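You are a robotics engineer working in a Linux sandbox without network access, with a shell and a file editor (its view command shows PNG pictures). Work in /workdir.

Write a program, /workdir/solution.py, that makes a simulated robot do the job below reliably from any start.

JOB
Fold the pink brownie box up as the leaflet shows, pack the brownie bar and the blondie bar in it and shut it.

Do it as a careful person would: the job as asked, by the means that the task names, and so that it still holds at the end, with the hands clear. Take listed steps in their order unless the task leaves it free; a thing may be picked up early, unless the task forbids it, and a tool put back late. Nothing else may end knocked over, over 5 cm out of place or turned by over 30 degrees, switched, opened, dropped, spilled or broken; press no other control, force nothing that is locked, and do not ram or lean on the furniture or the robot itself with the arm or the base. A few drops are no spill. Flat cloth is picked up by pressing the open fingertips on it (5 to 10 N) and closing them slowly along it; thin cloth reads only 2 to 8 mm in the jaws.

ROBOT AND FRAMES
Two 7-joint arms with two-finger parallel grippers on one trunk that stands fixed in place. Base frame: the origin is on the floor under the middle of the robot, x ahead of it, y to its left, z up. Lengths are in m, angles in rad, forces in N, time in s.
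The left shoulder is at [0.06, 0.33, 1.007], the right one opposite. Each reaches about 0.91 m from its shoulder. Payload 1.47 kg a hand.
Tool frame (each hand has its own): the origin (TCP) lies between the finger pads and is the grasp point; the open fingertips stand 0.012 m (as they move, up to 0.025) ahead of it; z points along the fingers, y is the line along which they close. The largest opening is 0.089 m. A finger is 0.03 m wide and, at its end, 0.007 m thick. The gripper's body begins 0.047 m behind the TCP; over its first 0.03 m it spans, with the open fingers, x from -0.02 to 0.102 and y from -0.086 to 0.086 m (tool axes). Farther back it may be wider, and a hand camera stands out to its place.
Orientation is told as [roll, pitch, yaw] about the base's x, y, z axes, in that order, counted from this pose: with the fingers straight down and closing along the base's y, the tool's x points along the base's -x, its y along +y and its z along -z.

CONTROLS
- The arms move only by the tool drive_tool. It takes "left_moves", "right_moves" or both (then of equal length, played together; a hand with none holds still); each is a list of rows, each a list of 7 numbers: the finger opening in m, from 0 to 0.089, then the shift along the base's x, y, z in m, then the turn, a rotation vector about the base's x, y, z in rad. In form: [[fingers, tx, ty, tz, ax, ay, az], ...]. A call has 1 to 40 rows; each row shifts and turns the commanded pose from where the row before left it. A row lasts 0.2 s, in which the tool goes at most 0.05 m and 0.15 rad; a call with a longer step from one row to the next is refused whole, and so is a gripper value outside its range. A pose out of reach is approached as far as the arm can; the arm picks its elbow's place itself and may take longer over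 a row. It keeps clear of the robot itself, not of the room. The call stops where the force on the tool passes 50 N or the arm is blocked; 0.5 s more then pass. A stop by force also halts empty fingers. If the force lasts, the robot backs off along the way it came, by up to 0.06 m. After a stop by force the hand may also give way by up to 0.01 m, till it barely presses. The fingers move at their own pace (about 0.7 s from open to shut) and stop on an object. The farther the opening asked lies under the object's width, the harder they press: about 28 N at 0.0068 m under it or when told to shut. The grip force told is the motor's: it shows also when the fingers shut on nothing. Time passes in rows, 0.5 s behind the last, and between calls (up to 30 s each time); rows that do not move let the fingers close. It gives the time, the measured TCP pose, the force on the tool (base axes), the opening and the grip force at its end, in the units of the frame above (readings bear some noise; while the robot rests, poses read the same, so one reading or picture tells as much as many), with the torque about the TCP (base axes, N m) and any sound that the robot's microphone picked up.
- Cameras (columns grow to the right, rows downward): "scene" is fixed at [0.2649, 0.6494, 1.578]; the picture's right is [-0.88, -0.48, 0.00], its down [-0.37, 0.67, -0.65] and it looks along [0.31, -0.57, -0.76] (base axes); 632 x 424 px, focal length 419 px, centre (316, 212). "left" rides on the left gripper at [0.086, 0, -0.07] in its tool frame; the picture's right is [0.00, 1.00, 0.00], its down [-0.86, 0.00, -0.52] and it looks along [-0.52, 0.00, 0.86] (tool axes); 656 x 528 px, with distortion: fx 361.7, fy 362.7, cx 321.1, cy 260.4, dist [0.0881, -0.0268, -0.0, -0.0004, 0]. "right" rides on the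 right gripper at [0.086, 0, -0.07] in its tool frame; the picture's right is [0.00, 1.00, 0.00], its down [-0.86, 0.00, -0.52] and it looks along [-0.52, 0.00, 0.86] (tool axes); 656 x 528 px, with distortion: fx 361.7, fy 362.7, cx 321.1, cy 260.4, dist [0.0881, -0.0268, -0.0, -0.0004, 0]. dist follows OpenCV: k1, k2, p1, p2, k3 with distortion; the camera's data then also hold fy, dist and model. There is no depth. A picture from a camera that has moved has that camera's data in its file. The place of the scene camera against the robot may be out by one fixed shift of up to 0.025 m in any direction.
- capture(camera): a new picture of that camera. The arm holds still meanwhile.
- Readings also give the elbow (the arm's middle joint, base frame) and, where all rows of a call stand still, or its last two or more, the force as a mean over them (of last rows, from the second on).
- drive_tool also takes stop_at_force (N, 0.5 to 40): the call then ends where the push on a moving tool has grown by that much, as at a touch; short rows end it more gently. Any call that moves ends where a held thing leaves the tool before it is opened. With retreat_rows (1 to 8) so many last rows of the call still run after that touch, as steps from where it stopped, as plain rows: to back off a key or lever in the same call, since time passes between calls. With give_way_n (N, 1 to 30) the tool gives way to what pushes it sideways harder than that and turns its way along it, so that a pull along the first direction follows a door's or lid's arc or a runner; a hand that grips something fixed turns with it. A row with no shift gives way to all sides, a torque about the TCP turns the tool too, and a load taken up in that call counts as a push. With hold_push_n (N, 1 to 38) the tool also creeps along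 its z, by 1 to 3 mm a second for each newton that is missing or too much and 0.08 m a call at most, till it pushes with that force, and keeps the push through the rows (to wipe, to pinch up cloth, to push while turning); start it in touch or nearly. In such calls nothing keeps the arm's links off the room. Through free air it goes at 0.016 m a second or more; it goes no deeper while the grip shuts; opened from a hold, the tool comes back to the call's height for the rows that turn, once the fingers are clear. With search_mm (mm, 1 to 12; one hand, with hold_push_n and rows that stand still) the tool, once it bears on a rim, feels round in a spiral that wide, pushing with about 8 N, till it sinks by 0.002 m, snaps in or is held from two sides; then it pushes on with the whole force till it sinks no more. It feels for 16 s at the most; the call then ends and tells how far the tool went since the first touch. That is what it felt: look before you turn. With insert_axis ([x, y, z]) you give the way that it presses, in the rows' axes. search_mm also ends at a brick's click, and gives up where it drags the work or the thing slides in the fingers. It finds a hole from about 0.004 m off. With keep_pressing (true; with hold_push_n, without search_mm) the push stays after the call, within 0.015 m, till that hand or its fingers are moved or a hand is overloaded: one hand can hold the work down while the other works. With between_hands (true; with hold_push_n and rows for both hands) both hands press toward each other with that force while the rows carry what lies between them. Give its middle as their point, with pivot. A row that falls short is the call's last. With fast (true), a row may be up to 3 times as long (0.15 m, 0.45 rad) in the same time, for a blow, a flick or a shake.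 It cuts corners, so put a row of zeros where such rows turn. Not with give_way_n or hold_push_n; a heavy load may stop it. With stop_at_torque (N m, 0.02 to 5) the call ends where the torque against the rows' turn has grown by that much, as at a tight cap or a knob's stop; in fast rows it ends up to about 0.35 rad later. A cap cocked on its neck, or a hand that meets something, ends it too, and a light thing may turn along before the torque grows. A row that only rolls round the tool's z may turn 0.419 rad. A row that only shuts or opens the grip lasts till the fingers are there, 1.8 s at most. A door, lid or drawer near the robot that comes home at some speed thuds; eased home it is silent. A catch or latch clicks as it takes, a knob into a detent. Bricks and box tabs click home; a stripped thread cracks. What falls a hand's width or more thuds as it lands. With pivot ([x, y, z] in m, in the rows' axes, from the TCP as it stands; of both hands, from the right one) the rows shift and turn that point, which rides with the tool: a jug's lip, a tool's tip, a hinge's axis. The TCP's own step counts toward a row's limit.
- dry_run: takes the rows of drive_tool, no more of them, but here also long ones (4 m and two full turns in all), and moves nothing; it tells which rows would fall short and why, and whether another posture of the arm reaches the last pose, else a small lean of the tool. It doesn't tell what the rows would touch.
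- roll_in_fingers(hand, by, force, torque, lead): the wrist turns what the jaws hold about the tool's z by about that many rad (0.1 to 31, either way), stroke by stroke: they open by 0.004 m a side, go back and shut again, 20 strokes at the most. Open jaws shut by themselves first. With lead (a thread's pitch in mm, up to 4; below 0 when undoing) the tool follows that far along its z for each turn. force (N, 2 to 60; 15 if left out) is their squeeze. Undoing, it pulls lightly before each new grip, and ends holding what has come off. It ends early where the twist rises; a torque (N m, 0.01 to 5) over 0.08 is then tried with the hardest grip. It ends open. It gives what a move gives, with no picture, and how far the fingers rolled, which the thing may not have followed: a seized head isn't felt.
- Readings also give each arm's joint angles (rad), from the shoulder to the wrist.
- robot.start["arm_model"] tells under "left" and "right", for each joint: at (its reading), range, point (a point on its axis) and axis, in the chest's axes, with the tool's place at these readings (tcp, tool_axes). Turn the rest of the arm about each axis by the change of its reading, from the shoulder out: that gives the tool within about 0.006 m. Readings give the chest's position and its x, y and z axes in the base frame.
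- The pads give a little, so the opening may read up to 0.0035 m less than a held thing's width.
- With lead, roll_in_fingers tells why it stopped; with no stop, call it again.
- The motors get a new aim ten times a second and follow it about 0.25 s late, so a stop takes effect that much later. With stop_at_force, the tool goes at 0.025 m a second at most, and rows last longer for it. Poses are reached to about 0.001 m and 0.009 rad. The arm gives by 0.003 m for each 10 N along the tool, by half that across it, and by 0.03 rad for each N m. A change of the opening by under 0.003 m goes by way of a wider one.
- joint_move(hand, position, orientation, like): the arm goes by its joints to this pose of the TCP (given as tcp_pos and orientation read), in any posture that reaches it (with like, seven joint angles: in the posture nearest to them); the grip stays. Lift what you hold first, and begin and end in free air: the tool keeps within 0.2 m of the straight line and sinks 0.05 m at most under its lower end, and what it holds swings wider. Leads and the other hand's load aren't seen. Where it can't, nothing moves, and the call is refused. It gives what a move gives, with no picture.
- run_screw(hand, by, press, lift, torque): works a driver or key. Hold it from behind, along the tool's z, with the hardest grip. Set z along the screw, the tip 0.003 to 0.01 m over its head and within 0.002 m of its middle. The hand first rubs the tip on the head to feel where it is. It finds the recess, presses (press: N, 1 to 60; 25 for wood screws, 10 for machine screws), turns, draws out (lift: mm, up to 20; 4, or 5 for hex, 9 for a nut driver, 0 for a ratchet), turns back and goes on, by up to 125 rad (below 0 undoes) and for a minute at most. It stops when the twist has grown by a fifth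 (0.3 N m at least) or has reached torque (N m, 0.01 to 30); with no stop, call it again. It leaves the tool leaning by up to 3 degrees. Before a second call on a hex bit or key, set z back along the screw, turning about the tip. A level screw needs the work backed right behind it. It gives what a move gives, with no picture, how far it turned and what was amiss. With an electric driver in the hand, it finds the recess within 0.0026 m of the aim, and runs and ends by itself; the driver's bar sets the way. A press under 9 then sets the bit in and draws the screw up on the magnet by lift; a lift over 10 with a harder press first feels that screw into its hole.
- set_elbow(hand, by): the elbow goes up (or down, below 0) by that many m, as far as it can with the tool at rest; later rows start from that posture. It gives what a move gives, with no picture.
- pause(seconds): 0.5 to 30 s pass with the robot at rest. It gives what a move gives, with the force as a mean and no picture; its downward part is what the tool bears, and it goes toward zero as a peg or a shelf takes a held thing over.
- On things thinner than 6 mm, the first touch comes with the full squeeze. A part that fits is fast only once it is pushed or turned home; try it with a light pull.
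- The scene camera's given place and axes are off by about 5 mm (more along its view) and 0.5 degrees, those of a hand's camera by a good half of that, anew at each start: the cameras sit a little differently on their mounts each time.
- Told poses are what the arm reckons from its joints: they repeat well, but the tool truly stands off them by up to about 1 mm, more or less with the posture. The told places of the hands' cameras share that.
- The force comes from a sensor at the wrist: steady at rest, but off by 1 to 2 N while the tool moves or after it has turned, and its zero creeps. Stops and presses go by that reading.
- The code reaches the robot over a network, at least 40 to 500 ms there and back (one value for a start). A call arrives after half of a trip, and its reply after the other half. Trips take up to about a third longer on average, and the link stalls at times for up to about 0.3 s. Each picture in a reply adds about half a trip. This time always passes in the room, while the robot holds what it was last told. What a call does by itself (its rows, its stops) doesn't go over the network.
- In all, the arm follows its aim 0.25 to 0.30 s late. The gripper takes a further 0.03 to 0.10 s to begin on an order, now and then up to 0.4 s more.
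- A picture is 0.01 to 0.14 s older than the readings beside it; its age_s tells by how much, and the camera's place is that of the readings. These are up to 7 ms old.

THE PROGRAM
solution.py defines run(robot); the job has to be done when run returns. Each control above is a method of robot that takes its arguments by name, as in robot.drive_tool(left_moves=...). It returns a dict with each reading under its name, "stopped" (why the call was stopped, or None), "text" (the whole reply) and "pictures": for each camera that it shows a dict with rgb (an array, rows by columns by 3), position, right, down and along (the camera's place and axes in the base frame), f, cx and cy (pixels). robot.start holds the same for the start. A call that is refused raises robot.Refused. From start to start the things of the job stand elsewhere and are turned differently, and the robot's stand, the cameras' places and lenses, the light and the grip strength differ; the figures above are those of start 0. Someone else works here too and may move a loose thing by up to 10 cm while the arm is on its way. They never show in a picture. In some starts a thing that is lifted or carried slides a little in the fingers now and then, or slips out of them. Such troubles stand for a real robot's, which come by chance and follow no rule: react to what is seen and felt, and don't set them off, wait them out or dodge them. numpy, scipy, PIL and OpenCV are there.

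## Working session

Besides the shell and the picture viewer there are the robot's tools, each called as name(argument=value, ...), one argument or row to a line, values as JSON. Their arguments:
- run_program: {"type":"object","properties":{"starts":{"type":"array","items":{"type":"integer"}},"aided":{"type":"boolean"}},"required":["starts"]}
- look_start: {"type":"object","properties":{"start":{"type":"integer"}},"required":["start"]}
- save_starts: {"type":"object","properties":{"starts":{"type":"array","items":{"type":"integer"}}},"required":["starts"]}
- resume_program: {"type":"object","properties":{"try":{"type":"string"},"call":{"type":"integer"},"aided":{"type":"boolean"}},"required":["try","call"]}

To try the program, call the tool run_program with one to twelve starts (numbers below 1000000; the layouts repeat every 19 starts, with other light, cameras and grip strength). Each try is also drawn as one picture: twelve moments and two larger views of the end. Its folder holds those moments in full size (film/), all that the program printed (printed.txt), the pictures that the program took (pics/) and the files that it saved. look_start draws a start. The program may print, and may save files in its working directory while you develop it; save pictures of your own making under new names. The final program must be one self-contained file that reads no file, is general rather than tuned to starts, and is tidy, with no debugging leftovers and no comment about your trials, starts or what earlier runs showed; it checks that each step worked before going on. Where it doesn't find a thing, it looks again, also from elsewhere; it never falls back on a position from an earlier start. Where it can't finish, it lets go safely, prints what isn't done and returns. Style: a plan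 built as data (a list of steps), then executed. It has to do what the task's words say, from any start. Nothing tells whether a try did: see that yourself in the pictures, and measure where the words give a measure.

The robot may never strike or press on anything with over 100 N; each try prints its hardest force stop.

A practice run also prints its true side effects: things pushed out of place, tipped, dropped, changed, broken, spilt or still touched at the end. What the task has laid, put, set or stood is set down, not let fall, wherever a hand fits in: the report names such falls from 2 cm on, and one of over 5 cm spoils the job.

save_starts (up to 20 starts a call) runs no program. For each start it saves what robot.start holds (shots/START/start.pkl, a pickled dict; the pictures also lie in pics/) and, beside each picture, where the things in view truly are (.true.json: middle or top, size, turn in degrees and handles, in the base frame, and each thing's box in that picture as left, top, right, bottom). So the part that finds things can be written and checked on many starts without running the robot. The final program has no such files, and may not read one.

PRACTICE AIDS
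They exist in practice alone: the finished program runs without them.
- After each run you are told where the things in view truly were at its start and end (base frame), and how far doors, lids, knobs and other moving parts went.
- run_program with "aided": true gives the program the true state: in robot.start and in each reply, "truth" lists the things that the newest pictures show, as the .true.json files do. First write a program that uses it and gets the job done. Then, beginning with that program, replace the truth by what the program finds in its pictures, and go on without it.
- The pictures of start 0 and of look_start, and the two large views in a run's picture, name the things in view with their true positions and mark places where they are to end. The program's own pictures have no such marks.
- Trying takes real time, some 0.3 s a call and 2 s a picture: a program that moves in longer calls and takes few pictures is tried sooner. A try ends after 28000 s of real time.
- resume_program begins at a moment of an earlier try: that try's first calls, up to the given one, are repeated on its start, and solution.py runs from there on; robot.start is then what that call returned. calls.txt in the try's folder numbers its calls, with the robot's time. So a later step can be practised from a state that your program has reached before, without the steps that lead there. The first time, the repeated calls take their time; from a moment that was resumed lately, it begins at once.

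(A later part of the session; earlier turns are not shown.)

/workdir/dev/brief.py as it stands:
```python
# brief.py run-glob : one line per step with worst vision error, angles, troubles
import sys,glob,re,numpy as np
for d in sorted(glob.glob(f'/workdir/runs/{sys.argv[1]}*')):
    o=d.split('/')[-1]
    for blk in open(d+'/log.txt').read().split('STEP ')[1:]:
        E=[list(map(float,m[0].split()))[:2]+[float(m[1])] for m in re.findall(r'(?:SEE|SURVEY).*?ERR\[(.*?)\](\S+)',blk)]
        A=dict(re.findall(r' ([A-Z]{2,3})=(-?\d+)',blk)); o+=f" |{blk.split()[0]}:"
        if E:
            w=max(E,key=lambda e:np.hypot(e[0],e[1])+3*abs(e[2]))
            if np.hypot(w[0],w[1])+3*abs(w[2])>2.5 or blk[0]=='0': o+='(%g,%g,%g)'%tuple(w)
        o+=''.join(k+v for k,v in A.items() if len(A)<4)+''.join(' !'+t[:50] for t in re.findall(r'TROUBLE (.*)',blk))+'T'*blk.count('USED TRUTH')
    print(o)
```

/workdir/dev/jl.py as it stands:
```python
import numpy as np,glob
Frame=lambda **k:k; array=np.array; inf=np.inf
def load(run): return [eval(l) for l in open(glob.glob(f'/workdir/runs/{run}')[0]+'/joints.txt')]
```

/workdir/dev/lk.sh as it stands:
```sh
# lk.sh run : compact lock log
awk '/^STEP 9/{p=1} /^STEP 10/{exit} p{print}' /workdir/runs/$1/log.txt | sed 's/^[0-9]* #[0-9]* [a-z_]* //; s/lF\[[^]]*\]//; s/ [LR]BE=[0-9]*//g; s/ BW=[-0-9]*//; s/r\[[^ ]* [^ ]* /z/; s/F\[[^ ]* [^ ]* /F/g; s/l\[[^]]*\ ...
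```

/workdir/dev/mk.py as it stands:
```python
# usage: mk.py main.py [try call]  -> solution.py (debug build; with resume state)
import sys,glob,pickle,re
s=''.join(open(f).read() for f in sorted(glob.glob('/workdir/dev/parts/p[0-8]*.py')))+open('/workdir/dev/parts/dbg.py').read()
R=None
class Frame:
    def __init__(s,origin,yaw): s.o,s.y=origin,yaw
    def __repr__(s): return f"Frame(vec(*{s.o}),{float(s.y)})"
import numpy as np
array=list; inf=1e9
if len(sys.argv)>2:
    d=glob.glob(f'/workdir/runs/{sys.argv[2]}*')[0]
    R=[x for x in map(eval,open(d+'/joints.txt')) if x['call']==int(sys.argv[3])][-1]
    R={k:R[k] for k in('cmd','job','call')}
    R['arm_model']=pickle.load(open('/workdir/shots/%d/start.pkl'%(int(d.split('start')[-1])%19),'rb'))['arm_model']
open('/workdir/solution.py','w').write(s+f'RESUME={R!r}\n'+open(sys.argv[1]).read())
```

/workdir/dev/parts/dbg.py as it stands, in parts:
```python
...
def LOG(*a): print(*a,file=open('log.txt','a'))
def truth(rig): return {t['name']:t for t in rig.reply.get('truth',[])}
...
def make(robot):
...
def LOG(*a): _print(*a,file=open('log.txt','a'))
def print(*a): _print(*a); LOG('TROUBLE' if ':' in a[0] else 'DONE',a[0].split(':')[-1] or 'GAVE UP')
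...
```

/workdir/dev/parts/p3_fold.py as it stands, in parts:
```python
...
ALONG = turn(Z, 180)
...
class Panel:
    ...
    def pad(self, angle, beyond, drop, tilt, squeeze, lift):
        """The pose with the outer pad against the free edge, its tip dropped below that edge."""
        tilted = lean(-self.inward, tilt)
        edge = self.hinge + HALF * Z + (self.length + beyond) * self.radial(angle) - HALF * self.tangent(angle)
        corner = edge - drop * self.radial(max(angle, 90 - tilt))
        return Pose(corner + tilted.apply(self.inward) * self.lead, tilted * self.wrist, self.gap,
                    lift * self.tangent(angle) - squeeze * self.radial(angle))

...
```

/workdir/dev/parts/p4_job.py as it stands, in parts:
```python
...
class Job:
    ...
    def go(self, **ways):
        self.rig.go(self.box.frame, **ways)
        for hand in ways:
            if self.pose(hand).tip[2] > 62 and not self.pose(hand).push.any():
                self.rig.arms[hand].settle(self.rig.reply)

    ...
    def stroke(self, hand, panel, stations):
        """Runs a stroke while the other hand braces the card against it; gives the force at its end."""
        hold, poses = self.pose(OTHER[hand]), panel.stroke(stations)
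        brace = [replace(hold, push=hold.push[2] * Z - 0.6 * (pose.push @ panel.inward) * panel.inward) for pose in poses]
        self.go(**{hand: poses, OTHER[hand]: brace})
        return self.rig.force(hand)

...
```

run_program(
  starts=[6,10,15,17,18],
  aided=true,
)

```text
start 6: the program ran to its end; ended at 529 s after 301 calls; force stops 0; side effects: none; picture: runs/049_start6/film.png
truly, at the start (base frame, m): pink brownie box middle [0.65, 0.122, 0.785], turned 11.0 degrees; brownie bar middle [0.602, -0.159, 0.8], turned -93.0 degrees; pink brownie box inside top [0.649, 0.124, 0.787], turned 11.0 degrees; blondie bar middle [0.692, -0.163, 0.8], turned -93.0 degrees; pink brownie box left back ear middle [0.531, 0.206, 0.785], turned to 0.0 degrees (shut 90.0, open 0.0); pink brownie box left side middle [0.551, 0.103, 0.785], turned to -0.0 degrees (shut 90.0, open 0.0); pink brownie box left lid wing middle [0.52, 0.31, 0.785], turned to 0.0 degrees (shut 90.0, open 0.0); pink brownie box back wall middle [0.629, 0.226, 0.785], turned to -0.0 degrees (shut 90.0, open 0.0); pink brownie box lid middle [0.61, 0.325, 0.785], turned to 0.0 degrees (shut 90.0, open 0.0); pink brownie box left front ear middle [0.572, -0.003, 0.785], turned to -0.0 degrees (shut 90.0, open 0.0); pink brownie box lid flap middle [0.591, 0.419, 0.785], turned to 0.0 degrees (shut 90.0, open 0.0); pink brownie box front wall middle [0.67, 0.018, 0.785], turned to -0.0 degrees (shut 90.0, open 0.0); pink brownie box right back ear middle [0.728, 0.245, 0.785], turned to 0.0 degrees (shut 90.0, open 0.0); pink brownie box wall top middle [0.675, -0.009, 0.785], turned to -0.0 degrees (shut 90.0, open 0.0); pink brownie box right lid wing middle [0.698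, 0.345, 0.785], turned to 0.0 degrees (shut 90.0, open 0.0); pink brownie box right side middle [0.748, 0.141, 0.785], turned to -0.0 degrees (shut 90.0, open 0.0)
truly, at the end (base frame, m): pink brownie box middle [0.496, 0.095, 0.785], turned -2.0 degrees; pink brownie box inside top [0.496, 0.097, 0.787], turned -2.0 degrees; pink brownie box wall top middle [0.493, 0.017, 0.833], turned to 91.6 degrees (shut 90.0, open 0.0); pink brownie box front wall middle [0.492, 0.014, 0.809], turned to 89.4 degrees (shut 90.0, open 0.0); pink brownie box left front ear middle [0.445, 0.019, 0.809], turned to 89.6 degrees (shut 90.0, open 0.0); pink brownie box inner wall middle [0.493, 0.021, 0.809], turned to 87.5 degrees (shut 90.0, open 0.0); pink brownie box lid flap middle [0.493, 0.024, 0.809], turned to 89.2 degrees (shut 90.0, open 0.0); pink brownie box lid middle [0.496, 0.1, 0.831], turned to 91.1 degrees (shut 90.0, open 0.0); pink brownie box left lid wing middle [0.423, 0.1, 0.812], turned to 87.7 degrees (shut 90.0, open 0.0); pink brownie box left side middle [0.419, 0.098, 0.809], turned to 89.4 degrees (shut 90.0, open 0.0); pink brownie box right lid wing middle [0.568, 0.094, 0.812], turned to 87.7 degrees (shut 90.0, open 0.0); pink brownie box right side middle [0.572, 0.092, 0.809], turned to 89.4 degrees (shut 90.0, open 0.0); pink brownie box back wall middle [0.499, 0.177, 0.809], turned to 90.6 degrees (shut 90.0, open 0.0); serving slab middle [0.647, -0.161, 0.787], turned -93.0 degrees
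truly, parts that move: pink brownie box left back ear turns from 90 (shut) to 0 (open) degrees: 0 at the start, -0.1 to 162.4 on the way, 92.6 at the end; pink brownie box left side turns from 90 (shut) to 0 (open) degrees: -0 at the start, -0 to 134.1 on the way, 89.4 at the end; pink brownie box left lid wing turns from 90 (shut) to 0 (open) degrees: 0 at the start, 0 to 106 on the way, 87.7 at the end; pink brownie box back wall turns from 90 (shut) to 0 (open) degrees: -0 at the start, -0.1 to 90.6 on the way, 90.6 at the end; pink brownie box lid turns from 90 (shut) to 0 (open) degrees: 0 at the start, -0.9 to 91.1 on the way, 91.1 at the end; pink brownie box left front ear turns from 90 (shut) to 0 (open) degrees: -0 at the start, -0.2 to 162.7 on the way, 89.6 at the end; pink brownie box lid flap turns from 90 (shut) to 0 (open) degrees: 0 at the start, 0 to 152.1 on the way, 89.2 at the end; pink brownie box front wall turns from 90 (shut) to 0 (open) degrees: -0 at the start, -0 to 90.6 on the way, 89.4 at the end
done

start 10: the program ran to its end; ended at 545 s after 353 calls; force stops 0; side effects: none; picture: runs/049_start10/film.png
truly, at the start (base frame, m): pink brownie box middle [0.577, 0.106, 0.785], turned 26.0 degrees; brownie bar middle [0.671, -0.231, 0.8], turned 92.0 degrees; pink brownie box inside top [0.576, 0.107, 0.787], turned 26.0 degrees; blondie bar middle [0.581, -0.234, 0.8], turned 92.0 degrees; pink brownie box left back ear middle [0.441, 0.157, 0.785], turned to 0.0 degrees (shut 90.0, open 0.0); pink brownie box left side middle [0.486, 0.062, 0.785], turned to -0.0 degrees (shut 90.0, open 0.0); pink brownie box back wall middle [0.531, 0.201, 0.785], turned to -0.0 degrees (shut 90.0, open 0.0);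 pink brownie box left lid wing middle [0.405, 0.255, 0.785], turned to 0.0 degrees (shut 90.0, open 0.0); pink brownie box lid middle [0.488, 0.292, 0.785], turned to -0.0 degrees (shut 90.0, open 0.0); pink brownie box left front ear middle [0.533, -0.035, 0.785], turned to -0.0 degrees (shut 90.0, open 0.0); pink brownie box right back ear middle [0.622, 0.244, 0.785], turned to 0.0 degrees (shut 90.0, open 0.0); pink brownie box front wall middle [0.623, 0.01, 0.785], turned to -0.0 degrees (shut 90.0, open 0.0); pink brownie box right side middle [0.668, 0.149, 0.785], turned to -0.0 degrees (shut 90.0, open 0.0); pink brownie box right lid wing middle [0.568, 0.333, 0.785], turned to 0.0 degrees (shut 90.0, open 0.0); pink brownie box lid flap middle [0.447, 0.378, 0.785], turned to 0.0 degrees (shut 90.0, open 0.0); pink brownie box wall top middle [0.634, -0.015, 0.785], turned to -0.0 degrees (shut 90.0, open 0.0)
truly, at the end (base frame, m): pink brownie box middle [0.497, 0.095, 0.785], turned -5.0 degrees; pink brownie box inside top [0.497, 0.097, 0.787], turned -5.0 degrees; pink brownie box wall top middle [0.491, 0.017, 0.833], turned to 92.5 degrees (shut 90.0, open 0.0); pink brownie box front wall middle [0.49, 0.013, 0.809], turned to 89.4 degrees (shut 90.0, open 0.0); pink brownie box lid flap middle [0.491, 0.024, 0.811], turned to 89.9 degrees (shut 90.0, open 0.0); pink brownie box left front ear middle [0.443, 0.021, 0.809], turned to 89.6 degrees (shut 90.0, open 0.0); pink brownie box inner wall middle [0.491, 0.021, 0.809], turned to 86.7 degrees (shut 90.0, open 0.0); pink brownie box lid middle [0.497, 0.1, 0.832], turned to 90.4 degrees (shut 90.0, open 0.0); pink brownie box left lid wing middle [0.424, 0.103, 0.813], turned to 87.7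 degrees (shut 90.0, open 0.0); pink brownie box left side middle [0.42, 0.101, 0.809], turned to 89.4 degrees (shut 90.0, open 0.0); pink brownie box right lid wing middle [0.569, 0.091, 0.813], turned to 87.7 degrees (shut 90.0, open 0.0); pink brownie box right side middle [0.573, 0.089, 0.809], turned to 89.5 degrees (shut 90.0, open 0.0); pink brownie box back wall middle [0.503, 0.176, 0.809], turned to 90.5 degrees (shut 90.0, open 0.0); serving slab middle [0.626, -0.233, 0.787], turned 92.0 degrees; leaflet middle [0.858, -0.043, 0.916], turned -94.0 degrees; bundled apron middle [0.581, 0.658, 0.844], turned -73.0 degrees
truly, parts that move: pink brownie box left back ear turns from 90 (shut) to 0 (open) degrees: 0 at the start, -0.9 to 158.3 on the way, 90.1 at the end; pink brownie box left side turns from 90 (shut) to 0 (open) degrees: -0 at the start, -0 to 134.7 on the way, 89.4 at the end; pink brownie box back wall turns from 90 (shut) to 0 (open) degrees: -0 at the start, -0.1 to 90.5 on the way, 90.5 at the end; pink brownie box left lid wing turns from 90 (shut) to 0 (open) degrees: 0 at the start, 0 to 106.6 on the way, 87.7 at the end; pink brownie box lid turns from 90 (shut) to 0 (open) degrees: -0 at the start, -1 to 90.4 on the way, 90.4 at the end; pink brownie box left front ear turns from 90 (shut) to 0 (open) degrees: -0 at the start, -0.9 to 159.4 on the way, 89.6 at the end; pink brownie box right back ear turns from 90 (shut) to 0 (open) degrees: 0 at the start, -0.5 to 163.8 on the way, 93.2 at the end; pink brownie box front wall turns from 90 (shut) to 0 (open) degrees: -0 at the start, -0 to 90.6 on the way, 89.4 at the end
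done

start 15: the program ran to its end; ended at 529 s after 329 calls; force stops 0; side effects: none; picture: runs/049_start15/film.png
truly, at the start (base frame, m): pink brownie box middle [0.448, 0.229, 0.785], turned -36.0 degrees; brownie bar middle [0.442, -0.091, 0.8], turned -97.0 degrees; pink brownie box inside top [0.449, 0.23, 0.787], turned -36.0 degrees; blondie bar middle [0.532, -0.102, 0.8], turned -97.0 degrees; serving slab middle [0.487, -0.096, 0.787], turned -97.0 degrees; pink brownie box front wall middle [0.386, 0.143, 0.785], turned to -0.0 degrees (shut 90.0, open 0.0); pink brownie box wall top middle [0.37, 0.121, 0.785], turned to -0.0 degrees (shut 90.0, open 0.0); pink brownie box left side middle [0.366, 0.288, 0.785], turned to -0.0 degrees (shut 90.0, open 0.0); pink brownie box left front ear middle [0.304, 0.201, 0.785], turned to -0.0 degrees (shut 90.0, open 0.0); pink brownie box right side middle [0.53, 0.17, 0.785], turned to -0.0 degrees (shut 90.0, open 0.0); pink brownie box inner wall middle [0.354, 0.099, 0.785], turned to 0.0 degrees (shut 90.0, open 0.0); pink brownie box right front ear middle [0.466, 0.083, 0.785], turned to -0.0 degrees (shut 90.0, open 0.0); pink brownie box back wall middle [0.51, 0.315, 0.785], turned to -0.0 degrees (shut 90.0, open 0.0); pink brownie box left back ear middle [0.428, 0.373, 0.785], turned to 0.0 degrees (shut 90.0, open 0.0); pink brownie box right back ear middle [0.591, 0.255, 0.785], turned to 0.0 degrees (shut 90.0, open 0.0); pink brownie box lid middle [0.569, 0.396, 0.785], turned to 0.0 degrees (shut 90.0, open 0.0)
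truly, at the end (base frame, m): pink brownie box middle [0.493, 0.094, 0.785], turned -4.0 degrees; pink brownie box inside top [0.493, 0.096, 0.787], turned -4.0 degrees; pink brownie box wall top middle [0.488, 0.015, 0.833], turned to 88.4 degrees (shut 90.0, open 0.0); pink brownie box front wall middle [0.488, 0.012, 0.809], turned to 89.4 degrees (shut 90.0, open 0.0); pink brownie box lid flap middle [0.488, 0.022, 0.811], turned to 90.2 degrees (shut 90.0, open 0.0); pink brownie box inner wall middle [0.488, 0.019, 0.81], turned to 90.7 degrees (shut 90.0, open 0.0); pink brownie box left front ear middle [0.44, 0.019, 0.809], turned to 89.6 degrees (shut 90.0, open 0.0); pink brownie box lid middle [0.493, 0.098, 0.832], turned to 90.2 degrees (shut 90.0, open 0.0); serving slab middle [0.487, -0.096, 0.787], turned -97.0 degrees; pink brownie box left lid wing middle [0.42, 0.1, 0.814], turned to 87.7 degrees (shut 90.0, open 0.0); pink brownie box left side middle [0.416, 0.099, 0.809], turned to 89.2 degrees (shut 90.0, open 0.0); pink brownie box right lid wing middle [0.565, 0.091, 0.814], turned to 87.7 degrees (shut 90.0, open 0.0); pink brownie box right side middle [0.569, 0.089, 0.809], turned to 89.2 degrees (shut 90.0, open 0.0); pink brownie box back wall middle [0.498, 0.175, 0.809], turned to 90.6 degrees (shut 90.0, open 0.0); leaflet middle [0.796, 0.17, 0.916], turned -106.0 degrees
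truly, parts that move: pink brownie box front wall turns from 90 (shut) to 0 (open) degrees: -0 at the start, -0.1 to 90.5 on the way, 89.4 at the end; pink brownie box wall top turns from 90 (shut) to 0 (open) degrees: -0 at the start, -0 to 98 on the way, 88.4 at the end; pink brownie box left side turns from 90 (shut) to 0 (open) degrees: -0 at the start, -0 to 134.7 on the way, 89.2 at the end; pink brownie box left front ear turns from 90 (shut) to 0 (open) degrees: -0 at the start, -1 to 158.2 on the way, 89.6 at the end; pink brownie box right side turns from 90 (shut) to 0 (open) degrees: -0 at the start, -0 to 133.1 on the way, 89.2 at the end; pink brownie box inner wall turns from 90 (shut) to 0 (open) degrees: 0 at the start, 0 to 108.8 on the way, 90.7 at the end; pink brownie box right front ear turns from 90 (shut) to 0 (open) degrees: -0 at the start, -0.1 to 159 on the way, 89.6 at the end; pink brownie box back wall turns from 90 (shut) to 0 (open) degrees: -0 at the start, -0.1 to 90.6 on the way, 90.6 at the end
done

start 17: the program ran to its end; ended at 683 s after 330 calls; force stops 0; side effects: none; picture: runs/049_start17/film.png
truly, at the start (base frame, m): pink brownie box middle [0.543, 0.204, 0.785], turned -24.0 degrees; brownie bar middle [0.728, -0.108, 0.8], turned 84.0 degrees; pink brownie box inside top [0.543, 0.206, 0.787], turned -24.0 degrees; blondie bar middle [0.638, -0.099, 0.8], turned 84.0 degrees; pink brownie box left side middle [0.451, 0.245, 0.785], turned to -0.0 degrees (shut 90.0, open 0.0); pink brownie box left front ear middle [0.408, 0.146, 0.785], turned to -0.0 degrees (shut 90.0, open 0.0); pink brownie box left back ear middle [0.493, 0.341, 0.785], turned to 0.0 degrees (shut 90.0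, open 0.0); pink brownie box front wall middle [0.5, 0.107, 0.785], turned to -0.0 degrees (shut 90.0, open 0.0); pink brownie box wall top middle [0.489, 0.082, 0.785], turned to -0.0 degrees (shut 90.0, open 0.0); pink brownie box inner wall middle [0.478, 0.058, 0.785], turned to 0.0 degrees (shut 90.0, open 0.0); pink brownie box back wall middle [0.585, 0.301, 0.785], turned to -0.0 degrees (shut 90.0, open 0.0); pink brownie box left lid wing middle [0.544, 0.432, 0.785], turned to 0.0 degrees (shut 90.0, open 0.0); pink brownie box right side middle [0.635, 0.164, 0.785], turned to -0.0 degrees (shut 90.0, open 0.0); pink brownie box right front ear middle [0.592, 0.066, 0.785], turned to -0.0 degrees (shut 90.0, open 0.0); pink brownie box lid middle [0.626, 0.393, 0.785], turned to 0.0 degrees (shut 90.0, open 0.0); pink brownie box right back ear middle [0.677, 0.26, 0.785], turned to 0.0 degrees (shut 90.0, open 0.0)
truly, at the end (base frame, m): pink brownie box middle [0.489, 0.1, 0.785], turned -2.0 degrees; brownie bar middle [0.728, -0.108, 0.8], turned 84.0 degrees; pink brownie box inside top [0.489, 0.102, 0.787], turned -2.0 degrees; blondie bar middle [0.638, -0.099, 0.8], turned 84.0 degrees; pink brownie box wall top middle [0.487, 0.021, 0.833], turned to 90.3 degrees (shut 90.0, open 0.0); pink brownie box front wall middle [0.487, 0.018, 0.809], turned to 89.4 degrees (shut 90.0, open 0.0); pink brownie box inner wall middle [0.487, 0.025, 0.809], turned to 88.9 degrees (shut 90.0, open 0.0); pink brownie box left front ear middle [0.439, 0.023, 0.809], turned to 89.6 degrees (shut 90.0, open 0.0); pink brownie box right front ear middle [0.534, 0.02, 0.809], turned to 89.6 degrees (shut 90.0, open 0.0); pink brownie box left side middle [0.413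, 0.102, 0.809], turned to 89.2 degrees (shut 90.0, open 0.0); pink brownie box right side middle [0.566, 0.097, 0.809], turned to 89.2 degrees (shut 90.0, open 0.0); pink brownie box left back ear middle [0.442, 0.179, 0.809], turned to 90.7 degrees (shut 90.0, open 0.0); pink brownie box right back ear middle [0.542, 0.175, 0.809], turned to 93.5 degrees (shut 90.0, open 0.0); pink brownie box lid middle [0.496, 0.306, 0.785], turned to 0.0 degrees (shut 90.0, open 0.0); pink brownie box right lid wing middle [0.582, 0.306, 0.798], turned to 44.8 degrees (shut 90.0, open 0.0); pink brownie box left lid wing middle [0.411, 0.312, 0.798], turned to 44.5 degrees (shut 90.0, open 0.0)
truly, parts that move: pink brownie box left side turns from 90 (shut) to 0 (open) degrees: -0 at the start, -0 to 134.2 on the way, 89.2 at the end; pink brownie box left front ear turns from 90 (shut) to 0 (open) degrees: -0 at the start, -0.3 to 159 on the way, 89.6 at the end; pink brownie box left back ear turns from 90 (shut) to 0 (open) degrees: 0 at the start, -0.2 to 158.5 on the way, 90.7 at the end; pink brownie box front wall turns from 90 (shut) to 0 (open) degrees: -0 at the start, -0.1 to 90.6 on the way, 89.4 at the end; pink brownie box wall top turns from 90 (shut) to 0 (open) degrees: -0 at the start, -0 to 98.4 on the way, 90.3 at the end; pink brownie box inner wall turns from 90 (shut) to 0 (open) degrees: 0 at the start, 0 to 108.6 on the way, 88.9 at the end; pink brownie box back wall turns from 90 (shut) to 0 (open) degrees: -0 at the start, -0.1 to 0.5 on the way, -0 at the end; pink brownie box left lid wing turns from 90 (shut) to 0 (open) degrees: 0 at the start, 0 to 90.4 on the way, 44.5 at the end
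fold the flap up: the flap has not stayed folded
fold the flap up: the flap has not stayed folded
fold the flap up: the flap has not stayed folded
fold the flap up: the flap has not stayed folded
Not done: fold the flap up

start 18: the program ran to its end; ended at 703 s after 402 calls; force stops 0; side effects: none; picture: runs/049_start18/film.png
truly, at the start (base frame, m): pink brownie box middle [0.546, 0.149, 0.785], turned -28.0 degrees; brownie bar middle [0.582, -0.11, 0.8], turned -81.0 degrees; pink brownie box inside top [0.547, 0.151, 0.787], turned -28.0 degrees; blondie bar middle [0.671, -0.097, 0.8], turned -81.0 degrees; pink brownie box left side middle [0.457, 0.196, 0.785], turned to -0.0 degrees (shut 90.0, open 0.0); pink brownie box left back ear middle [0.507, 0.289, 0.785], turned to 0.0 degrees (shut 90.0, open 0.0); pink brownie box left front ear middle [0.407, 0.101, 0.785], turned to -0.0 degrees (shut 90.0, open 0.0); pink brownie box back wall middle [0.596, 0.243, 0.785], turned to -0.0 degrees (shut 90.0, open 0.0); pink brownie box front wall middle [0.497, 0.056, 0.785], turned to -0.0 degrees (shut 90.0, open 0.0); pink brownie box inner wall middle [0.471, 0.008, 0.785], turned to 0.0 degrees (shut 90.0, open 0.0); pink brownie box wall top middle [0.484, 0.032, 0.785], turned to -0.0 degrees (shut 90.0, open 0.0); pink brownie box left lid wing middle [0.564, 0.377, 0.785], turned to 0.0 degrees (shut 90.0, open 0.0); pink brownie box lid middle [0.643, 0.332, 0.785], turned to 0.0 degrees (shut 90.0, open 0.0); pink brownie box right side middle [0.635, 0.102, 0.785], turned to -0.0 degrees (shut 90.0, open 0.0); pink brownie box right front ear middle [0.585, 0.007, 0.785], turned to -0.0 degrees (shut 90.0,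 open 0.0); serving slab middle [0.627, -0.104, 0.787], turned -81.0 degrees
truly, at the end (base frame, m): pink brownie box middle [0.496, 0.094, 0.785], turned -3.0 degrees; pink brownie box inside top [0.496, 0.096, 0.787], turned -3.0 degrees; pink brownie box wall top middle [0.492, 0.016, 0.833], turned to 89.8 degrees (shut 90.0, open 0.0); pink brownie box front wall middle [0.492, 0.013, 0.809], turned to 89.4 degrees (shut 90.0, open 0.0); pink brownie box inner wall middle [0.493, 0.02, 0.809], turned to 89.3 degrees (shut 90.0, open 0.0); pink brownie box lid flap middle [0.493, 0.023, 0.81], turned to 90.4 degrees (shut 90.0, open 0.0); pink brownie box left front ear middle [0.445, 0.018, 0.809], turned to 89.6 degrees (shut 90.0, open 0.0); pink brownie box lid middle [0.496, 0.099, 0.831], turned to 90.6 degrees (shut 90.0, open 0.0); pink brownie box left lid wing middle [0.423, 0.099, 0.813], turned to 87.7 degrees (shut 90.0, open 0.0); pink brownie box left side middle [0.419, 0.098, 0.809], turned to 89.3 degrees (shut 90.0, open 0.0); pink brownie box right lid wing middle [0.569, 0.093, 0.813], turned to 87.7 degrees (shut 90.0, open 0.0); pink brownie box right side middle [0.573, 0.091, 0.809], turned to 89.3 degrees (shut 90.0, open 0.0); pink brownie box back wall middle [0.499, 0.176, 0.809], turned to 90.6 degrees (shut 90.0, open 0.0); serving slab middle [0.627, -0.104, 0.787], turned -81.0 degrees
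truly, parts that move: pink brownie box left side turns from 90 (shut) to 0 (open) degrees: -0 at the start, -0 to 134.2 on the way, 89.3 at the end; pink brownie box left back ear turns from 90 (shut) to 0 (open) degrees: 0 at the start, -0.2 to 160.7 on the way, 91.6 at the end; pink brownie box left front ear turns from 90 (shut) to 0 (open) degrees: -0 at the start, -0.3 to 158.6 on the way, 89.6 at the end; pink brownie box back wall turns from 90 (shut) to 0 (open) degrees: -0 at the start, -0.1 to 90.6 on the way, 90.6 at the end; pink brownie box front wall turns from 90 (shut) to 0 (open) degrees: -0 at the start, -0.1 to 90.5 on the way, 89.4 at the end; pink brownie box inner wall turns from 90 (shut) to 0 (open) degrees: 0 at the start, 0 to 110.6 on the way, 89.3 at the end; pink brownie box wall top turns from 90 (shut) to 0 (open) degrees: -0 at the start, -0 to 97.8 on the way, 89.8 at the end; pink brownie box left lid wing turns from 90 (shut) to 0 (open) degrees: 0 at the start, 0 to 106 on the way, 87.7 at the end
fold the flap up: the flap has not stayed folded
fold the flap up: the flap has not stayed folded
pack the brownie bar: the bar is not in the fingers
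done
```

```bash
cd /workdir; python3 dev/brief.py 049; for s in 6 10 15 17 18; do sh dev/lk.sh 049_start$s | cut -c100-900; done
```

```text
049_start10 |0:(0.5,-0.1,-0.2) |1: |2:LS79 |3:RS78 |4:RS73RBE94 |5:LS74LBE90 |6:RFE92 |7:LFE91 |8:FW45WT1IW1 |9:(-0.3,0.7,-0.6) |10: |11:(-2.1,0.8,-0.6)LW44 |12:RW43 |13:FL71 |14:(-0.8,1.7,-0.3)LW50BW41LID6 |15: |16: |17:(-0.2,1.1,-1)
049_start15 |0:(1.1,-1.1,0.2) |1:(1.3,-2,0.4) |2:LS79 |3:(1.6,-1.5,0.2)RS78 |4:(-1.9,-1.8,-0.6)RS71RBE93 |5:LS72LBE94 |6:(1.8,-2.1,0.2)RFE91 |7:LFE90 |8:FW44WT1IW1 |9: |10: |11:LW44 |12:(1.3,-1.7,-0.3)RW43 |13:(1.2,-1.5,0.2)FL71 |14:LW50BW41LID6 |15:(1.5,-2.8,-0.1) |16:(1.5,-3,-0.1) |17:(1.6,0.4,0.4)
049_start17 |0:(0.6,0.4,0.1) |1: |2:LS79 |3:RS79 |4:(2.4,-0.1,0.4)RS73RBE94 |5:LS74LBE91 |6:RFE92 |7:LFE91 |8:FW45WT1IW1 |9: |10:(3.5,0.7,0.7) |11:LW45 |12:(2.2,0.6,0.1)RW45 |13:(1.4,1,-0.3)FL72 ! the flap has not stayed folded ! the flap has not stayed folded ! the flap has not stayed folded ! the flap has not stayed folded !GAVE UP
049_start18 |0:(0.4,-1.5,0.1) |1:(0.9,-2,0.2) |2:(0.5,-1.8,0.4)LS78 |3:RS78 |4:RS73RBE92 |5:LS74LBE92 |6:RFE91 |7:LFE90 |8:FW44WT1IW1 |9: |10: |11:LW44 |12:(1.5,-1.7,0.2)RW44 |13:(1.7,-1.2,0.5)FL73 ! the flap has not stayed folded ! the flap has not stayed folded |14:(0.8,-2.4,0.2)LW51BW41LID6 |15: ! the bar is not in the fingers |16: |17:
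049_start6 |0:(-1.3,-0.5,-0.2) |1: |2:LS78 |3:RS79 |4:RS74RBE93 |5:LS73LBE93 |6:RFE89 |7:LFE93 |8:FW45WT1IW1 |9: |10: |11:(-2.6,-0.6,-0.3)LW43 |12:(-2.1,-0.4,-0.3)RW45 |13:(-1.8,-0.5,-0.3)FL71 |14:LW51BW41LID6 |15: |16: |17:
90, far side: 91} |z46.8g58 F3 FW=91 WT=62 IW=13|L F14 LS=87 WT=66|z26g43 F7 LS=90 RFE=93 WT=98 IW=29|z16.3g31 F4 RS=90 LFE=91 RFE=90 IW=47|z16.3g31 F5 |z14.2g38 F1 |z11.2g38 F3 IW=50|z9.7g33 F2 IW=56|z10.7g20 F4 RFE=92 WT=72 IW=97|z11.5g13 F3 RFE=90 IW=108|z11.4g12 F1 |z10.4g9 F2 |z10.3g9 F7 |z10.2g9 F16 |z9.5g11 F17 WT=80 IW=101 heard: click, click|z8.2g14 F15 |z12.2g60 F-1 IW=98|z75.2g60 F-0 | E[-0.9 -1. 0. 0.0 {front wall: 89, wall top: 48, inner wall: 72} |z49.9g0 F27 WT=93 IW=86|L F1 z81.3g0 F-0| E[-1. -1. 0.-0.2 {front wall: 88, wall top: 87, inner wall: 1} |
 93, far side: 91} |z46.3g58 F3 FW=91 WT=62 IW=13|L F12 LS=88 RS=87 WT=66|z26.8g43 F9 LS=90 RS=90 WT=98 IW=26|z17.3g30 F6 IW=46|z17.2g30 F6 RFE=91|z14g35 F3 |z9.6g39 F0 IW=51|z10g34 F1 IW=56|z11.4g22 F5 WT=74 IW=93|z12.7g13 F5 WT=71 IW=109|z11.8g12 F1 |z10.5g9 F2 |z10.5g9 F5 |z10.3g9 F15 |z9.8g11 F17 WT=80 IW=101 heard: click, click|z8.7g14 F16 |z12.5g60 F0 WT=81 IW=98|z75.1g60 F-0 | E[-0.5 0. 0.2-0.6 {front wall: 89, wall top: 90, inner wall: 90} |z48.7g0 F26 WT=94 IW=87|L F-1 z81.6g0 F0| E[-0.3 0.7 0.2-0.6 {front wall: 87, wall top: 92, inner wall: 90} |
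 92, far side: 91} |z46.5g57 F3 FW=90 WT=65 IW=13|L F4 LS=88 WT=68|z25.9g40 F7 LS=90 RS=90 WT=98 IW=29|z16.8g30 F3 IW=47|z16.8g30 F3 |z15.2g37 F2 |z10.5g37 F3 IW=54|z8.3g33 F0 IW=59|z10.8g13 F4 WT=72 IW=108|z10.9g13 F2 |z11.5g12 F0 |z9.3g9 F-2 |z9.2g9 F3 |z9.2g9 F14 |z8.7g11 F14 WT=79 IW=102|z7.6g14 F13 heard: click, click|z12.9g60 F-0 WT=81 IW=98|z74.9g60 F-1 | E[ 0.8 -1.4 0.50.2 {front wall: 89, wall top: 47, inner wall: 72} |z49.6g0 F27 WT=89 IW=90|L F-8 z81.8g0 F-0| E[ 0.8 -0.8 0.50.3 {front wall: 87, wall top: 89, inner wall: -2} |L F-8 z110.1g0 F-0|z170.6g60 F-1|L F-8| E[ 0.4 -1.4 0.50.1 {front wall: 90, wall top: 54, inner wall: 33} |
93, far side: 91} |z47g58 F4 FW=91 WT=60 IW=13|L F8 RS=87 WT=65|z27.6g44 F11 RS=90 LFE=93 WT=98 IW=26|z16.5g31 F4 LS=90 LFE=90 RFE=90 FW=88 WT=97 IW=49|z16.5g31 F4 |z14.9g37 F1 |z10.9g37 F3 IW=53|z9.5g33 F2 IW=58|z10.3g15 F3 FW=91 WT=69 IW=109|z10.5g14 F1 WT=73|z10.6g12 F-0 |z9.5g9 F0 |z9.5g9 F4 |z9.5g9 F14 |z9.1g11 F14 WT=80 IW=101 heard: click, click|z7.8g14 F15 |z12.1g60 F-0 IW=98|z75.7g60 F0 | E[ 0.7 0.6 -0. 0.3 {front wall: 89, wall top: 47, inner wall: 71} |z50.4g0 F30 WT=91 IW=88|L F-6 z80.6g0 F-0| E[ 0.4 0.7 -0. 0.1 {front wall: 88, wall top: 89, inner wall: -2} |L F-6 z110.2g0 F0|z169.5g60 F0|L F-5| E[ 1. 0.7 -0. -0.0 {front wall: 90, wall top: 54, inner wall: 34} |
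 91, far side: 91} |z46.4g57 F3 FW=90 WT=67 IW=13|L F13 WT=69|z23.2g41 F3 LS=90 RS=90 WT=98 IW=27|z16.8g30 F2 IW=48|z16.7g30 F2 |z15g37 F2 |z10.8g37 F2 IW=54|z9.4g33 F-0 IW=59|z12.3g13 F4 WT=70 IW=110|z12.4g13 F2 |z12g12 F-0 |z9.9g10 F-2 |z9.9g9 F3 |z9.9g9 F11 |z9.5g12 F13 WT=78 IW=102|z8.2g14 F14 WT=80 IW=101 heard: click, click|z12.8g60 F-0 IW=98|z75.3g60 F-1 | E[ 0.4 -1.1 0.4-0.2 {front wall: 89, wall top: 48, inner wall: 72} |z50g0 F26 WT=91 IW=88|L F1 z81.4g0 F-0| E[-0.2 -0.9 0.4-0.1 {front wall: 88, wall top: 91, inner wall: 90} |
```

```bash
cd /workdir; cp -r dev/parts dev/parts_049; for r in 049_start6 044_start2 044_start3; do awk '/^STEP 13/{p=1} /^STEP 14/{exit} p{print}' runs/$r/log.txt | tail -n 6 | cut -c1-150; done;  grep -B4 -A3 "TROUBLE.*not in the fingers" runs/049_start18/log.txt | cut -c1-200; cd dev;  python3 -c "
from jl import *
for s in (6,10,15,18):
    print(s,' '.join(f\"{x['tag'][:2]}{x['right_gripper_width']*1e3:.1f}/{x['right_gripper_force']:.1f}\" for x in load(f'049_start{s}') if x['tag'] in('pick_up','set_down','let_go','rise','park') and x['cmd']['right'][3] in(34,38)))
"
```

```text
378 #205 crease l[0.6 309.1 69.7]g0 F[-4 -2 1] rF[1 0 24] FL=71
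  SEE at[491.  100.9 783.8]-1.8 ERR[-1.8 -0.4  0. ]-0.2 {'flap': 72}  [(310, 332), (310, 332), (309, 332), (309, 332)]
382 #209 rise l[0.5 308.5 109.4]g0 F[-4 -2 1] r[0.1 189.1 111.1]g0 F[-0 1 0]
386 #210 park r[-19.7 -130 171.2]g60 F[-0 0 0]
392 #212 park l[-0.1 170.6 224.9]g60 F[-3 -1 0]
  SEE at[491.2 100.  783.8]-1.7 ERR[-1.6 -0.9  0. ]-0.2 {'flap': 90}  [(508, 581), (508, 581), (508, 581), (508, 581), (508, 581), (508, 581), (508, 5
451 #293 stroke l[0.4 316.8 23.6]g30 F[-1 2 -3] r[0.5 190.6 3.6]g0 F[-1 -1 28] FL=26
  SEE at[489.8 102.8 783.7]-2.5 ERR[-1.9 -0.4 -0.1]-0.4 {'flap': 25}  [(179, 189), (179, 189)]
453 #297 fold_flap l[0.1 334.1 10.4]g0 F[-0 1 -3] rF[-1 -1 28]
464 #299 stroke l[-0.5 262.6 17.4]g0 F[1 2 -1] r[0.6 190.5 3.6]g0 F[0 -1 26] FL=148
467 #300 crease l[1.5 309.3 71.4]g0 F[-0 2 -3] rF[-0 -2 27] FL=86
  SEE at[491.  103.7 783.7]-2.2 ERR[-0.8  0.6 -0.1]-0.1 {'flap': 87}  [(258, 269), (258, 269), (257, 269), (257, 269)]
408 #225 crease l[-0.3 308.9 69.5]g0 F[-1 0 1] rF[0 -2 26] FL=72
  SEE at[490.9  99.6 783.6]-2.0 ERR[-0.2 -0.6 -0.2]-0.0 {'flap': 73}  [(204, 208), (204, 208), (203, 209), (203, 209)]
413 #229 rise l[1 308.5 109.3]g0 F[-2 0 0] r[-0.7 189.9 110.8]g0 F[1 -0 1]
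417 #230 park r[-20.5 -129.6 170.5]g60 F[0 -0 1]
421 #231 park l[-0.7 169.8 224.9]g60 F[-1 0 0]
  SEE at[490.6  98.8 783.6]-2.2 {'flap': 97}  [(618, 636), (618, 636), (619, 636), (619, 636), (618, 635), (618, 635), (590, 607), (590, 607)]
585 #316 pick_up r[95.5 -207.7 81.4]g71 F[1 0 -0]
  BAR brownie True [ 582.8 -111.4  800.2] -80 ERR[ 0.8 -1.4  0.2]1 tilt0
588 #320 pick_up r[100.3 -207.5 18.6]g72 F[3 -1 7]
590 #321 pick_up r[98.2 -206.5 17.5]g35 F[0 0 7]
TROUBLE  the bar is not in the fingers
591 #322 let_go l[-0.5 278.1 40.5]g0 F[-1 -0 1]
592 #323 let_go r[98.2 -206.5 17.5]g35 F[0 0 7]
595 #325 rise l[-3.4 276.6 106]g0 F[-0 -0 1] r[96.4 -208.6 106]g33 F[1 -1 0]
6 pi36.5/6.8 se36.5/7.1 se36.5/6.7 pi43.1/15.6 se43.1/15.8 se43.1/15.3
10 pi36.8/7.4 se36.8/6.5 se36.8/7.0 pi43.2/14.5 se43.2/14.6 se43.2/14.6
15 pi35.6/7.7 se35.6/7.6 se35.6/7.9 pi43.2/15.9 se43.2/15.5 se43.2/15.8
18 pi35.3/3.7 le35.3/3.2 le35.3/3.6 ri33.1/0.1 pi36.0/8.5 se35.6/8.7 se36.0/8.5 pi42.8/17.2 se42.8/16.6 se42.8/17.4
```

```bash
cd /workdir/dev;  python3 -c "
from jl import *
last={}
for s in (18,):
  for x in load(f'049_start{s}'):
    for t in x.get('truth',[]):
        if t['name'].endswith(' bar') and x['call']<345:
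            c=np.array(t['centre'])
            if np.abs(c-last.get(t['name'],0)).max()>.0015: print(x['call'],x['tag'],t['name'],c,t['yaw'],t['tilt'],x['right_tcp_pos'],x['right_orientation']); last[t['name']]=c
"; grep -A22 "TROUBLE.*not in the fingers" ../runs/049_start18/log.txt | cut -c1-120 | tail -n 18; for r in 049_start6 044_start3; do awk '/^STEP 13/{p=1} /^STEP 14/{exit} p{print}' ../runs/$r/log.txt | grep -B2 crease | cut -c1-150; done
```

```text
1 rise brownie bar [ 0.582 -0.11   0.8  ] -81.0 0 [0.3688, -0.1321, 1.1174] [0.0, -0.002, 0.0]
1 rise blondie bar [ 0.671 -0.097  0.8  ] -81.0 0 [0.3688, -0.1321, 1.1174] [0.0, -0.002, 0.0]
320 pick_up brownie bar [ 0.601 -0.104  0.798] -80.0 0 [0.5854, -0.111, 0.8207] [0.019, -0.002, -1.401]
321 pick_up brownie bar [ 0.589 -0.104  0.797] -80.0 0 [0.5833, -0.11, 0.826] [0.014, 0.0, -1.395]
325 rise brownie bar [ 0.589 -0.104  0.799] -80.0 0 [0.5821, -0.1117, 0.9147] [-0.012, -0.007, -1.396]
340 pick_up brownie bar [ 0.584 -0.105  0.801] -78.0 2 [0.589, -0.1061, 0.8208] [-0.003, -0.002, -1.36]
341 put_in brownie bar [0.517 0.102 0.851] -92.0 1 [0.5221, 0.1001, 0.8746] [0.002, -0.003, -1.605]
602 #328 park l[0.8 169.4 224.9]g60 F[-0 0 0]
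  SEE at[491.7 100.8 784.2]-2.0 ERR[ 0.5 -1.1  0.4]0.2 {}  [(511, 553), (511, 553)]
606 #333 packed r[-0 -39.6 129.7]g89 F[0 0 -1]
  BAR brownie False [491.7 100.8 797. ] -80 ERR[-97.3 204.8  -2. ]-0 tilt0
609 #335 pick_up r[98.3 -207.9 80]g70 F[1 -0 -1]
  BAR brownie True [ 589.3 -106.   800.2] -78 ERR[ 0.3 -2.   1.2]2 tilt0
612 #339 pick_up r[104.9 -202.6 12]g70 F[1 -0 0]
614 #340 pick_up r[104.4 -203.5 12.3]g36 F[1 -0 -1]
617 #341 put_in r[30.5 0.3 66.1]g36 F[2 -0 -2]
  SEE at[492.2 100.9 784.2]-1.8 ERR[ 1.1 -0.9  0.4]0.3 {}  [(428, 449), (427, 449)]
619 #345 put_in r[29.5 0.2 66]g36 F[1 0 -1]
620 #346 put_in r[29.5 0.2 38.8]g36 F[1 -1 -1]
621 #347 set_down r[29.5 0 19]g36 F[2 -0 -1]
623 #348 set_down r[30.1 0.2 11.1]g36 F[0 -1 3]
624 #349 set_down r[29.7 0.2 8.7]g53 F[2 -0 -0]
628 #350 packed r[-0.6 -39.8 130.4]g89 F[1 0 -1]
  BAR brownie True [518.3 100.5 797. ] -92 ERR[ 1.3 -1.5  1. ]-0 tilt0
STEP 16 pack the blondie bar
363 #202 fold_flap l[-0.6 333.5 9.3]g0 F[-4 -3 1] rF[-0 0 24]
375 #204 stroke l[-0.7 262 15.9]g0 F[-4 -2 3] r[-0.3 189.7 3]g0 F[1 1 24] FL=152
378 #205 crease l[0.6 309.1 69.7]g0 F[-4 -2 1] rF[1 0 24] FL=71
394 #222 fold_flap l[0.2 332.5 7.9]g0 F[-2 0 1] rF[-0 -1 26]
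406 #224 stroke l[-0.9 261.5 15.2]g0 F[-1 1 3] r[-1 189.8 3.9]g0 F[-0 -2 27] FL=154
408 #225 crease l[-0.3 308.9 69.5]g0 F[-1 0 1] rF[0 -2 26] FL=72
```

```bash
cd /workdir/dev; for r in ../runs/04[349]_start*; do echo -n "${r#../runs/} "; awk '/^STEP 13/{p=1} /^STEP 14/{exit} p{print}' $r/log.txt | grep -B1 crease | sed 's/^[0-9]* #[0-9]* //; s/ r[F[].*\] / /; s/g0//' | tr '\n' ' '| cut -c1-200; echo; done | grep stroke; grep -n "FL=" ../runs/03[458]*/log.txt ../runs/039*/log.txt | cut -c1-170 | sed 's/.*runs.//' | head -20
```

```text
043_start0 stroke l[-3.1 263.8 11.6] F[1 -3 0] FL=158 crease l[-3 310.6 65.4] F[-0 -4 -2] FL=93 
043_start14 stroke l[-3.4 261.4 13.9] F[-2 1 4] FL=154 crease l[-2.4 308.4 68.5] F[-2 0 1] FL=90 
043_start7 stroke l[-3.6 262.7 12.4] F[-6 -2 2] FL=156 crease l[-2.1 309.3 66] F[-7 -3 -1] FL=91 
043_start9 stroke l[-0.2 262 15.1] F[-0 1 3] WT=91 FL=153 stops so far: 1, the hardest at 50 N crease l[-0.3 308.7 69.7] F[-0 1 1] FL=72 stops so far: 1, the hardest at 50 N 
044_start1 stroke l[0 261.3 18.1] F[-1 -1 -0] FL=148 crease l[0.3 308.1 72.9] F[-2 -2 -1] FL=86 
044_start11 stroke l[0.8 261 18] F[1 1 3] FL=149 crease l[2.7 307.5 72.1] F[0 1 0] FL=87 
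044_start2 stroke l[-0.5 262.6 17.4] F[1 2 -1] FL=148 crease l[1.5 309.3 71.4] F[-0 2 -3] FL=86 
044_start3 stroke l[-0.9 261.5 15.2] F[-1 1 3] FL=154 crease l[-0.3 308.9 69.5] F[-1 0 1] FL=72 
044_start4 stroke l[-2.1 262 17] F[0 -1 3] FL=149 crease l[-1.4 309.3 72] F[0 -0 0] FL=85 
044_start5 stroke l[0.7 261.2 18.4] F[2 -0 2] FL=147 crease l[1.7 308.1 71.8] F[1 -2 -1] FL=86 
044_start8 stroke l[0.2 262.6 17.1] F[-2 -2 -3] FL=147 crease l[0.8 310.3 71] F[-3 -3 -6] FL=69 
049_start10 stroke l[-0.6 262.1 15.5] F[1 3 0] FL=151 crease l[-0.3 309.2 70.3] F[-1 2 -2] FL=71 
049_start15 stroke l[-0.4 262.4 16.4] F[-3 -2 -8] FL=151 crease l[-0.7 308.8 69.7] F[-4 -3 -10] FL=71 
049_start17 stroke l[-1 261.3 16.2] F[6 2 -5] FL=151 crease l[-0.4 308.5 70.1] F[6 2 -7] FL=71 -- stroke l[-1.1 261.2 16.1] F[5 3 -6] FL=151 crease l[-0.7 308.9 69.9] F[6 2 -8] FL=72 -- stroke l[-1.6 262 16.3] F[
049_start18 stroke l[-1.3 262.4 16.2] F[-1 1 3] FL=151 crease l[0.1 309.4 69.6] F[-0 0 1] FL=71 -- stroke l[-0.5 262 16] F[1 1 2] FL=152 crease l[0.2 309.7 70.1] F[-0 1 1] FL=73 -- stroke l[-0.5 262.6 15.7] F[1 1
049_start6 stroke l[-0.7 262 15.9] F[-4 -2 3] FL=152 crease l[0.6 309.1 69.7] F[-4 -2 1] FL=71 
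034_start7/log.txt:3:237.5 #85 stroke l[ 0.5 288.3 34.8]g33 F[-6.8 8.8 11.1] r[ 0.5 189.8 2.5]g0 F[-0.2 -6.7 25. ] box[0. 0.]0.0 FL=55
034_start7/log.txt:4:240.0 #86 stroke l[ 0.2 313.5 20. ]g30 F[-6.3 -3. -0.3] r[ 0.5 189.7 2.5]g0 F[ 0. -1.2 24.7] box[0. 0.]0.0 FL=25
034_start7/log.txt:6:254.7 #89 stroke l[ -0.6 257.3 6.1]g0 F[-8.9 -1.9 9.4] r[ 0.5 189.7 2.5]g0 F[ 0.3 -1.1 24.3] box[0. 0.]0.0 FL=172
034_start7/log.txt:7:256.5 #90 crease l[ -0.2 302. 25.4]g0 F[-6.6 -3.4 -0.2] rF[-0.1 -2. 25.2] box[0. 0.]0.0 FL=102
035_start7/log.txt:70:228.7 #77 stroke l[ -1.3 289.9 33.2]g33 F[-4.7 10. 10.7] r[ 0.2 189.6 2.7]g0 F[-1.6 -8.1 26.1] box[0. 0.]0.0 FL=52
035_start7/log.txt:71:231.2 #78 stroke l[ -2.5 315.7 17.5]g30 F[-6.1 -2.8 -0.4] r[ 0.2 189.6 2.9]g0 F[-0.9 -2.2 25.8] box[0. 0.]0.0 FL=22
035_start7/log.txt:73:245.8 #81 stroke l[ -3. 259.8 5.8]g0 F[-11. -0.1 11.4] r[ 0.4 189.6 2.7]g0 F[-0.3 -1.7 25.3] box[0. 0.]0.0 FL=172
035_start7/log.txt:74:247.6 #82 crease l[ -3. 303.1 23.5]g0 F[-6.6 -3.3 -0.3] rF[-0.9 -2.9 25.9] box[0. 0.]0.0 FL=102
035_start7/log.txt:78:258.2 #86 stroke l[ -1.9 229.3 94.6]g63 F[-9.2 10.5 6.2] r[ 0.5 10.9 2.6]g0 F[ 0.3 -1.8 23.1] box[-0.7 -0.3]-0.1 LID=32 FL=106
035_start7/log.txt:79:260.0 #87 stroke l[ -2.9 154.4 138.7]g60 F[-6.6 -1.5 -0.7] r[ 0.5 10.8 2.5]g0 F[ 0.7 -1.3 22.6] box[-0.1 -0.3]-0.2 LID=59 FL=103
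038_start7/log.txt:1:251.4 #83 run l[-124.8 234.6 3.9]g0 F[-4.8 -2.3 -0.1] rF[-1. -3.6 26.4] box[0. 0.]0.0 LS=91 RS=91 LBE=92 RBE=90 FW=89 WT=89 LW=84 RW=88 FL=10
039_start7/log.txt:16:215.6 #74 stroke l[ -0.7 291.2 32.4]g33 F[-5.2 9.2 9.7] r[ 0.2 190.3 2.6]g0 F[-0.8 -7.7 25.9] box[0. 0.]0.0 FL=50
039_start7/log.txt:17:218.0 #75 stroke l[ -2.4 316.5 16.9]g30 F[-6.4 -3.5 -0.4] r[ 0.2 190.3 2.6]g0 F[-1. -2.3 26.3] box[0. 0.]0.0 FL=22
039_start7/log.txt:19:231.0 #78 stroke l[ -2.8 262.8 11.6]g0 F[-5. -2.2 1.6] r[ 0.2 190.4 2.7]g0 F[-0.4 -2.1 25.2] box[0.2 0. ]0.2 FL=159
039_start7/log.txt:20:233.6 #79 crease l[ -2.4 308.6 21.2]g0 F[-6.3 -3. -0.6] rF[-0.2 -1.9 25.2] box[0.2 0. ]0.2 FL=93
```

```bash
cd /workdir/dev; awk '/^STEP 13/{p=1} p{print}' ../runs/049_start17/log.txt | grep -m1 -B2 crease | cut -c1-100; cat > m1.py <<'E'
def run(robot):
    job=make(robot)
    panel = replace(Panel(282.3 * Y, -Y, 39.2, ALONG), gap=0.0, lead=-6.5)
    def back(a):
        for now in list(range(a-15,55,-12)): job.go(left=[panel.pad(now, 0, 9, 5, 0, 0)])
    def hold(a,drop,lift,s):
        job.stroke("left",panel,[(60, 0, 9, 8, 0, 0),(70, 0, 9, 8, 0, lift)]+[(a, 0, drop, 5, 0, lift)]*2)
        for k in range(s): job.go(left=[panel.pad(a, 0, drop, 5, 0, lift)]*3); LOG(truth(job.rig).get('pink brownie box lid flap',{}).get('now'))
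    back(150)
    hold(150,9,4,6); back(150)
    hold(150,9,8,6); back(150)
E
```

```text
453 #223 fold_flap l[-0.4 332.5 9.4]g0 F[6 2 -7] rF[-1 -0 25]
464 #225 stroke l[-1 261.3 16.2]g0 F[6 2 -5] r[0.4 189.3 3.2]g0 F[-1 -3 25] FL=151
467 #226 crease l[-0.4 308.5 70.1]g0 F[6 2 -7] rF[0 0 24] FL=71
```

```bash
cd /workdir/dev; python3 mk.py m1.py 049_start17 225
```

```text
(no output)
```

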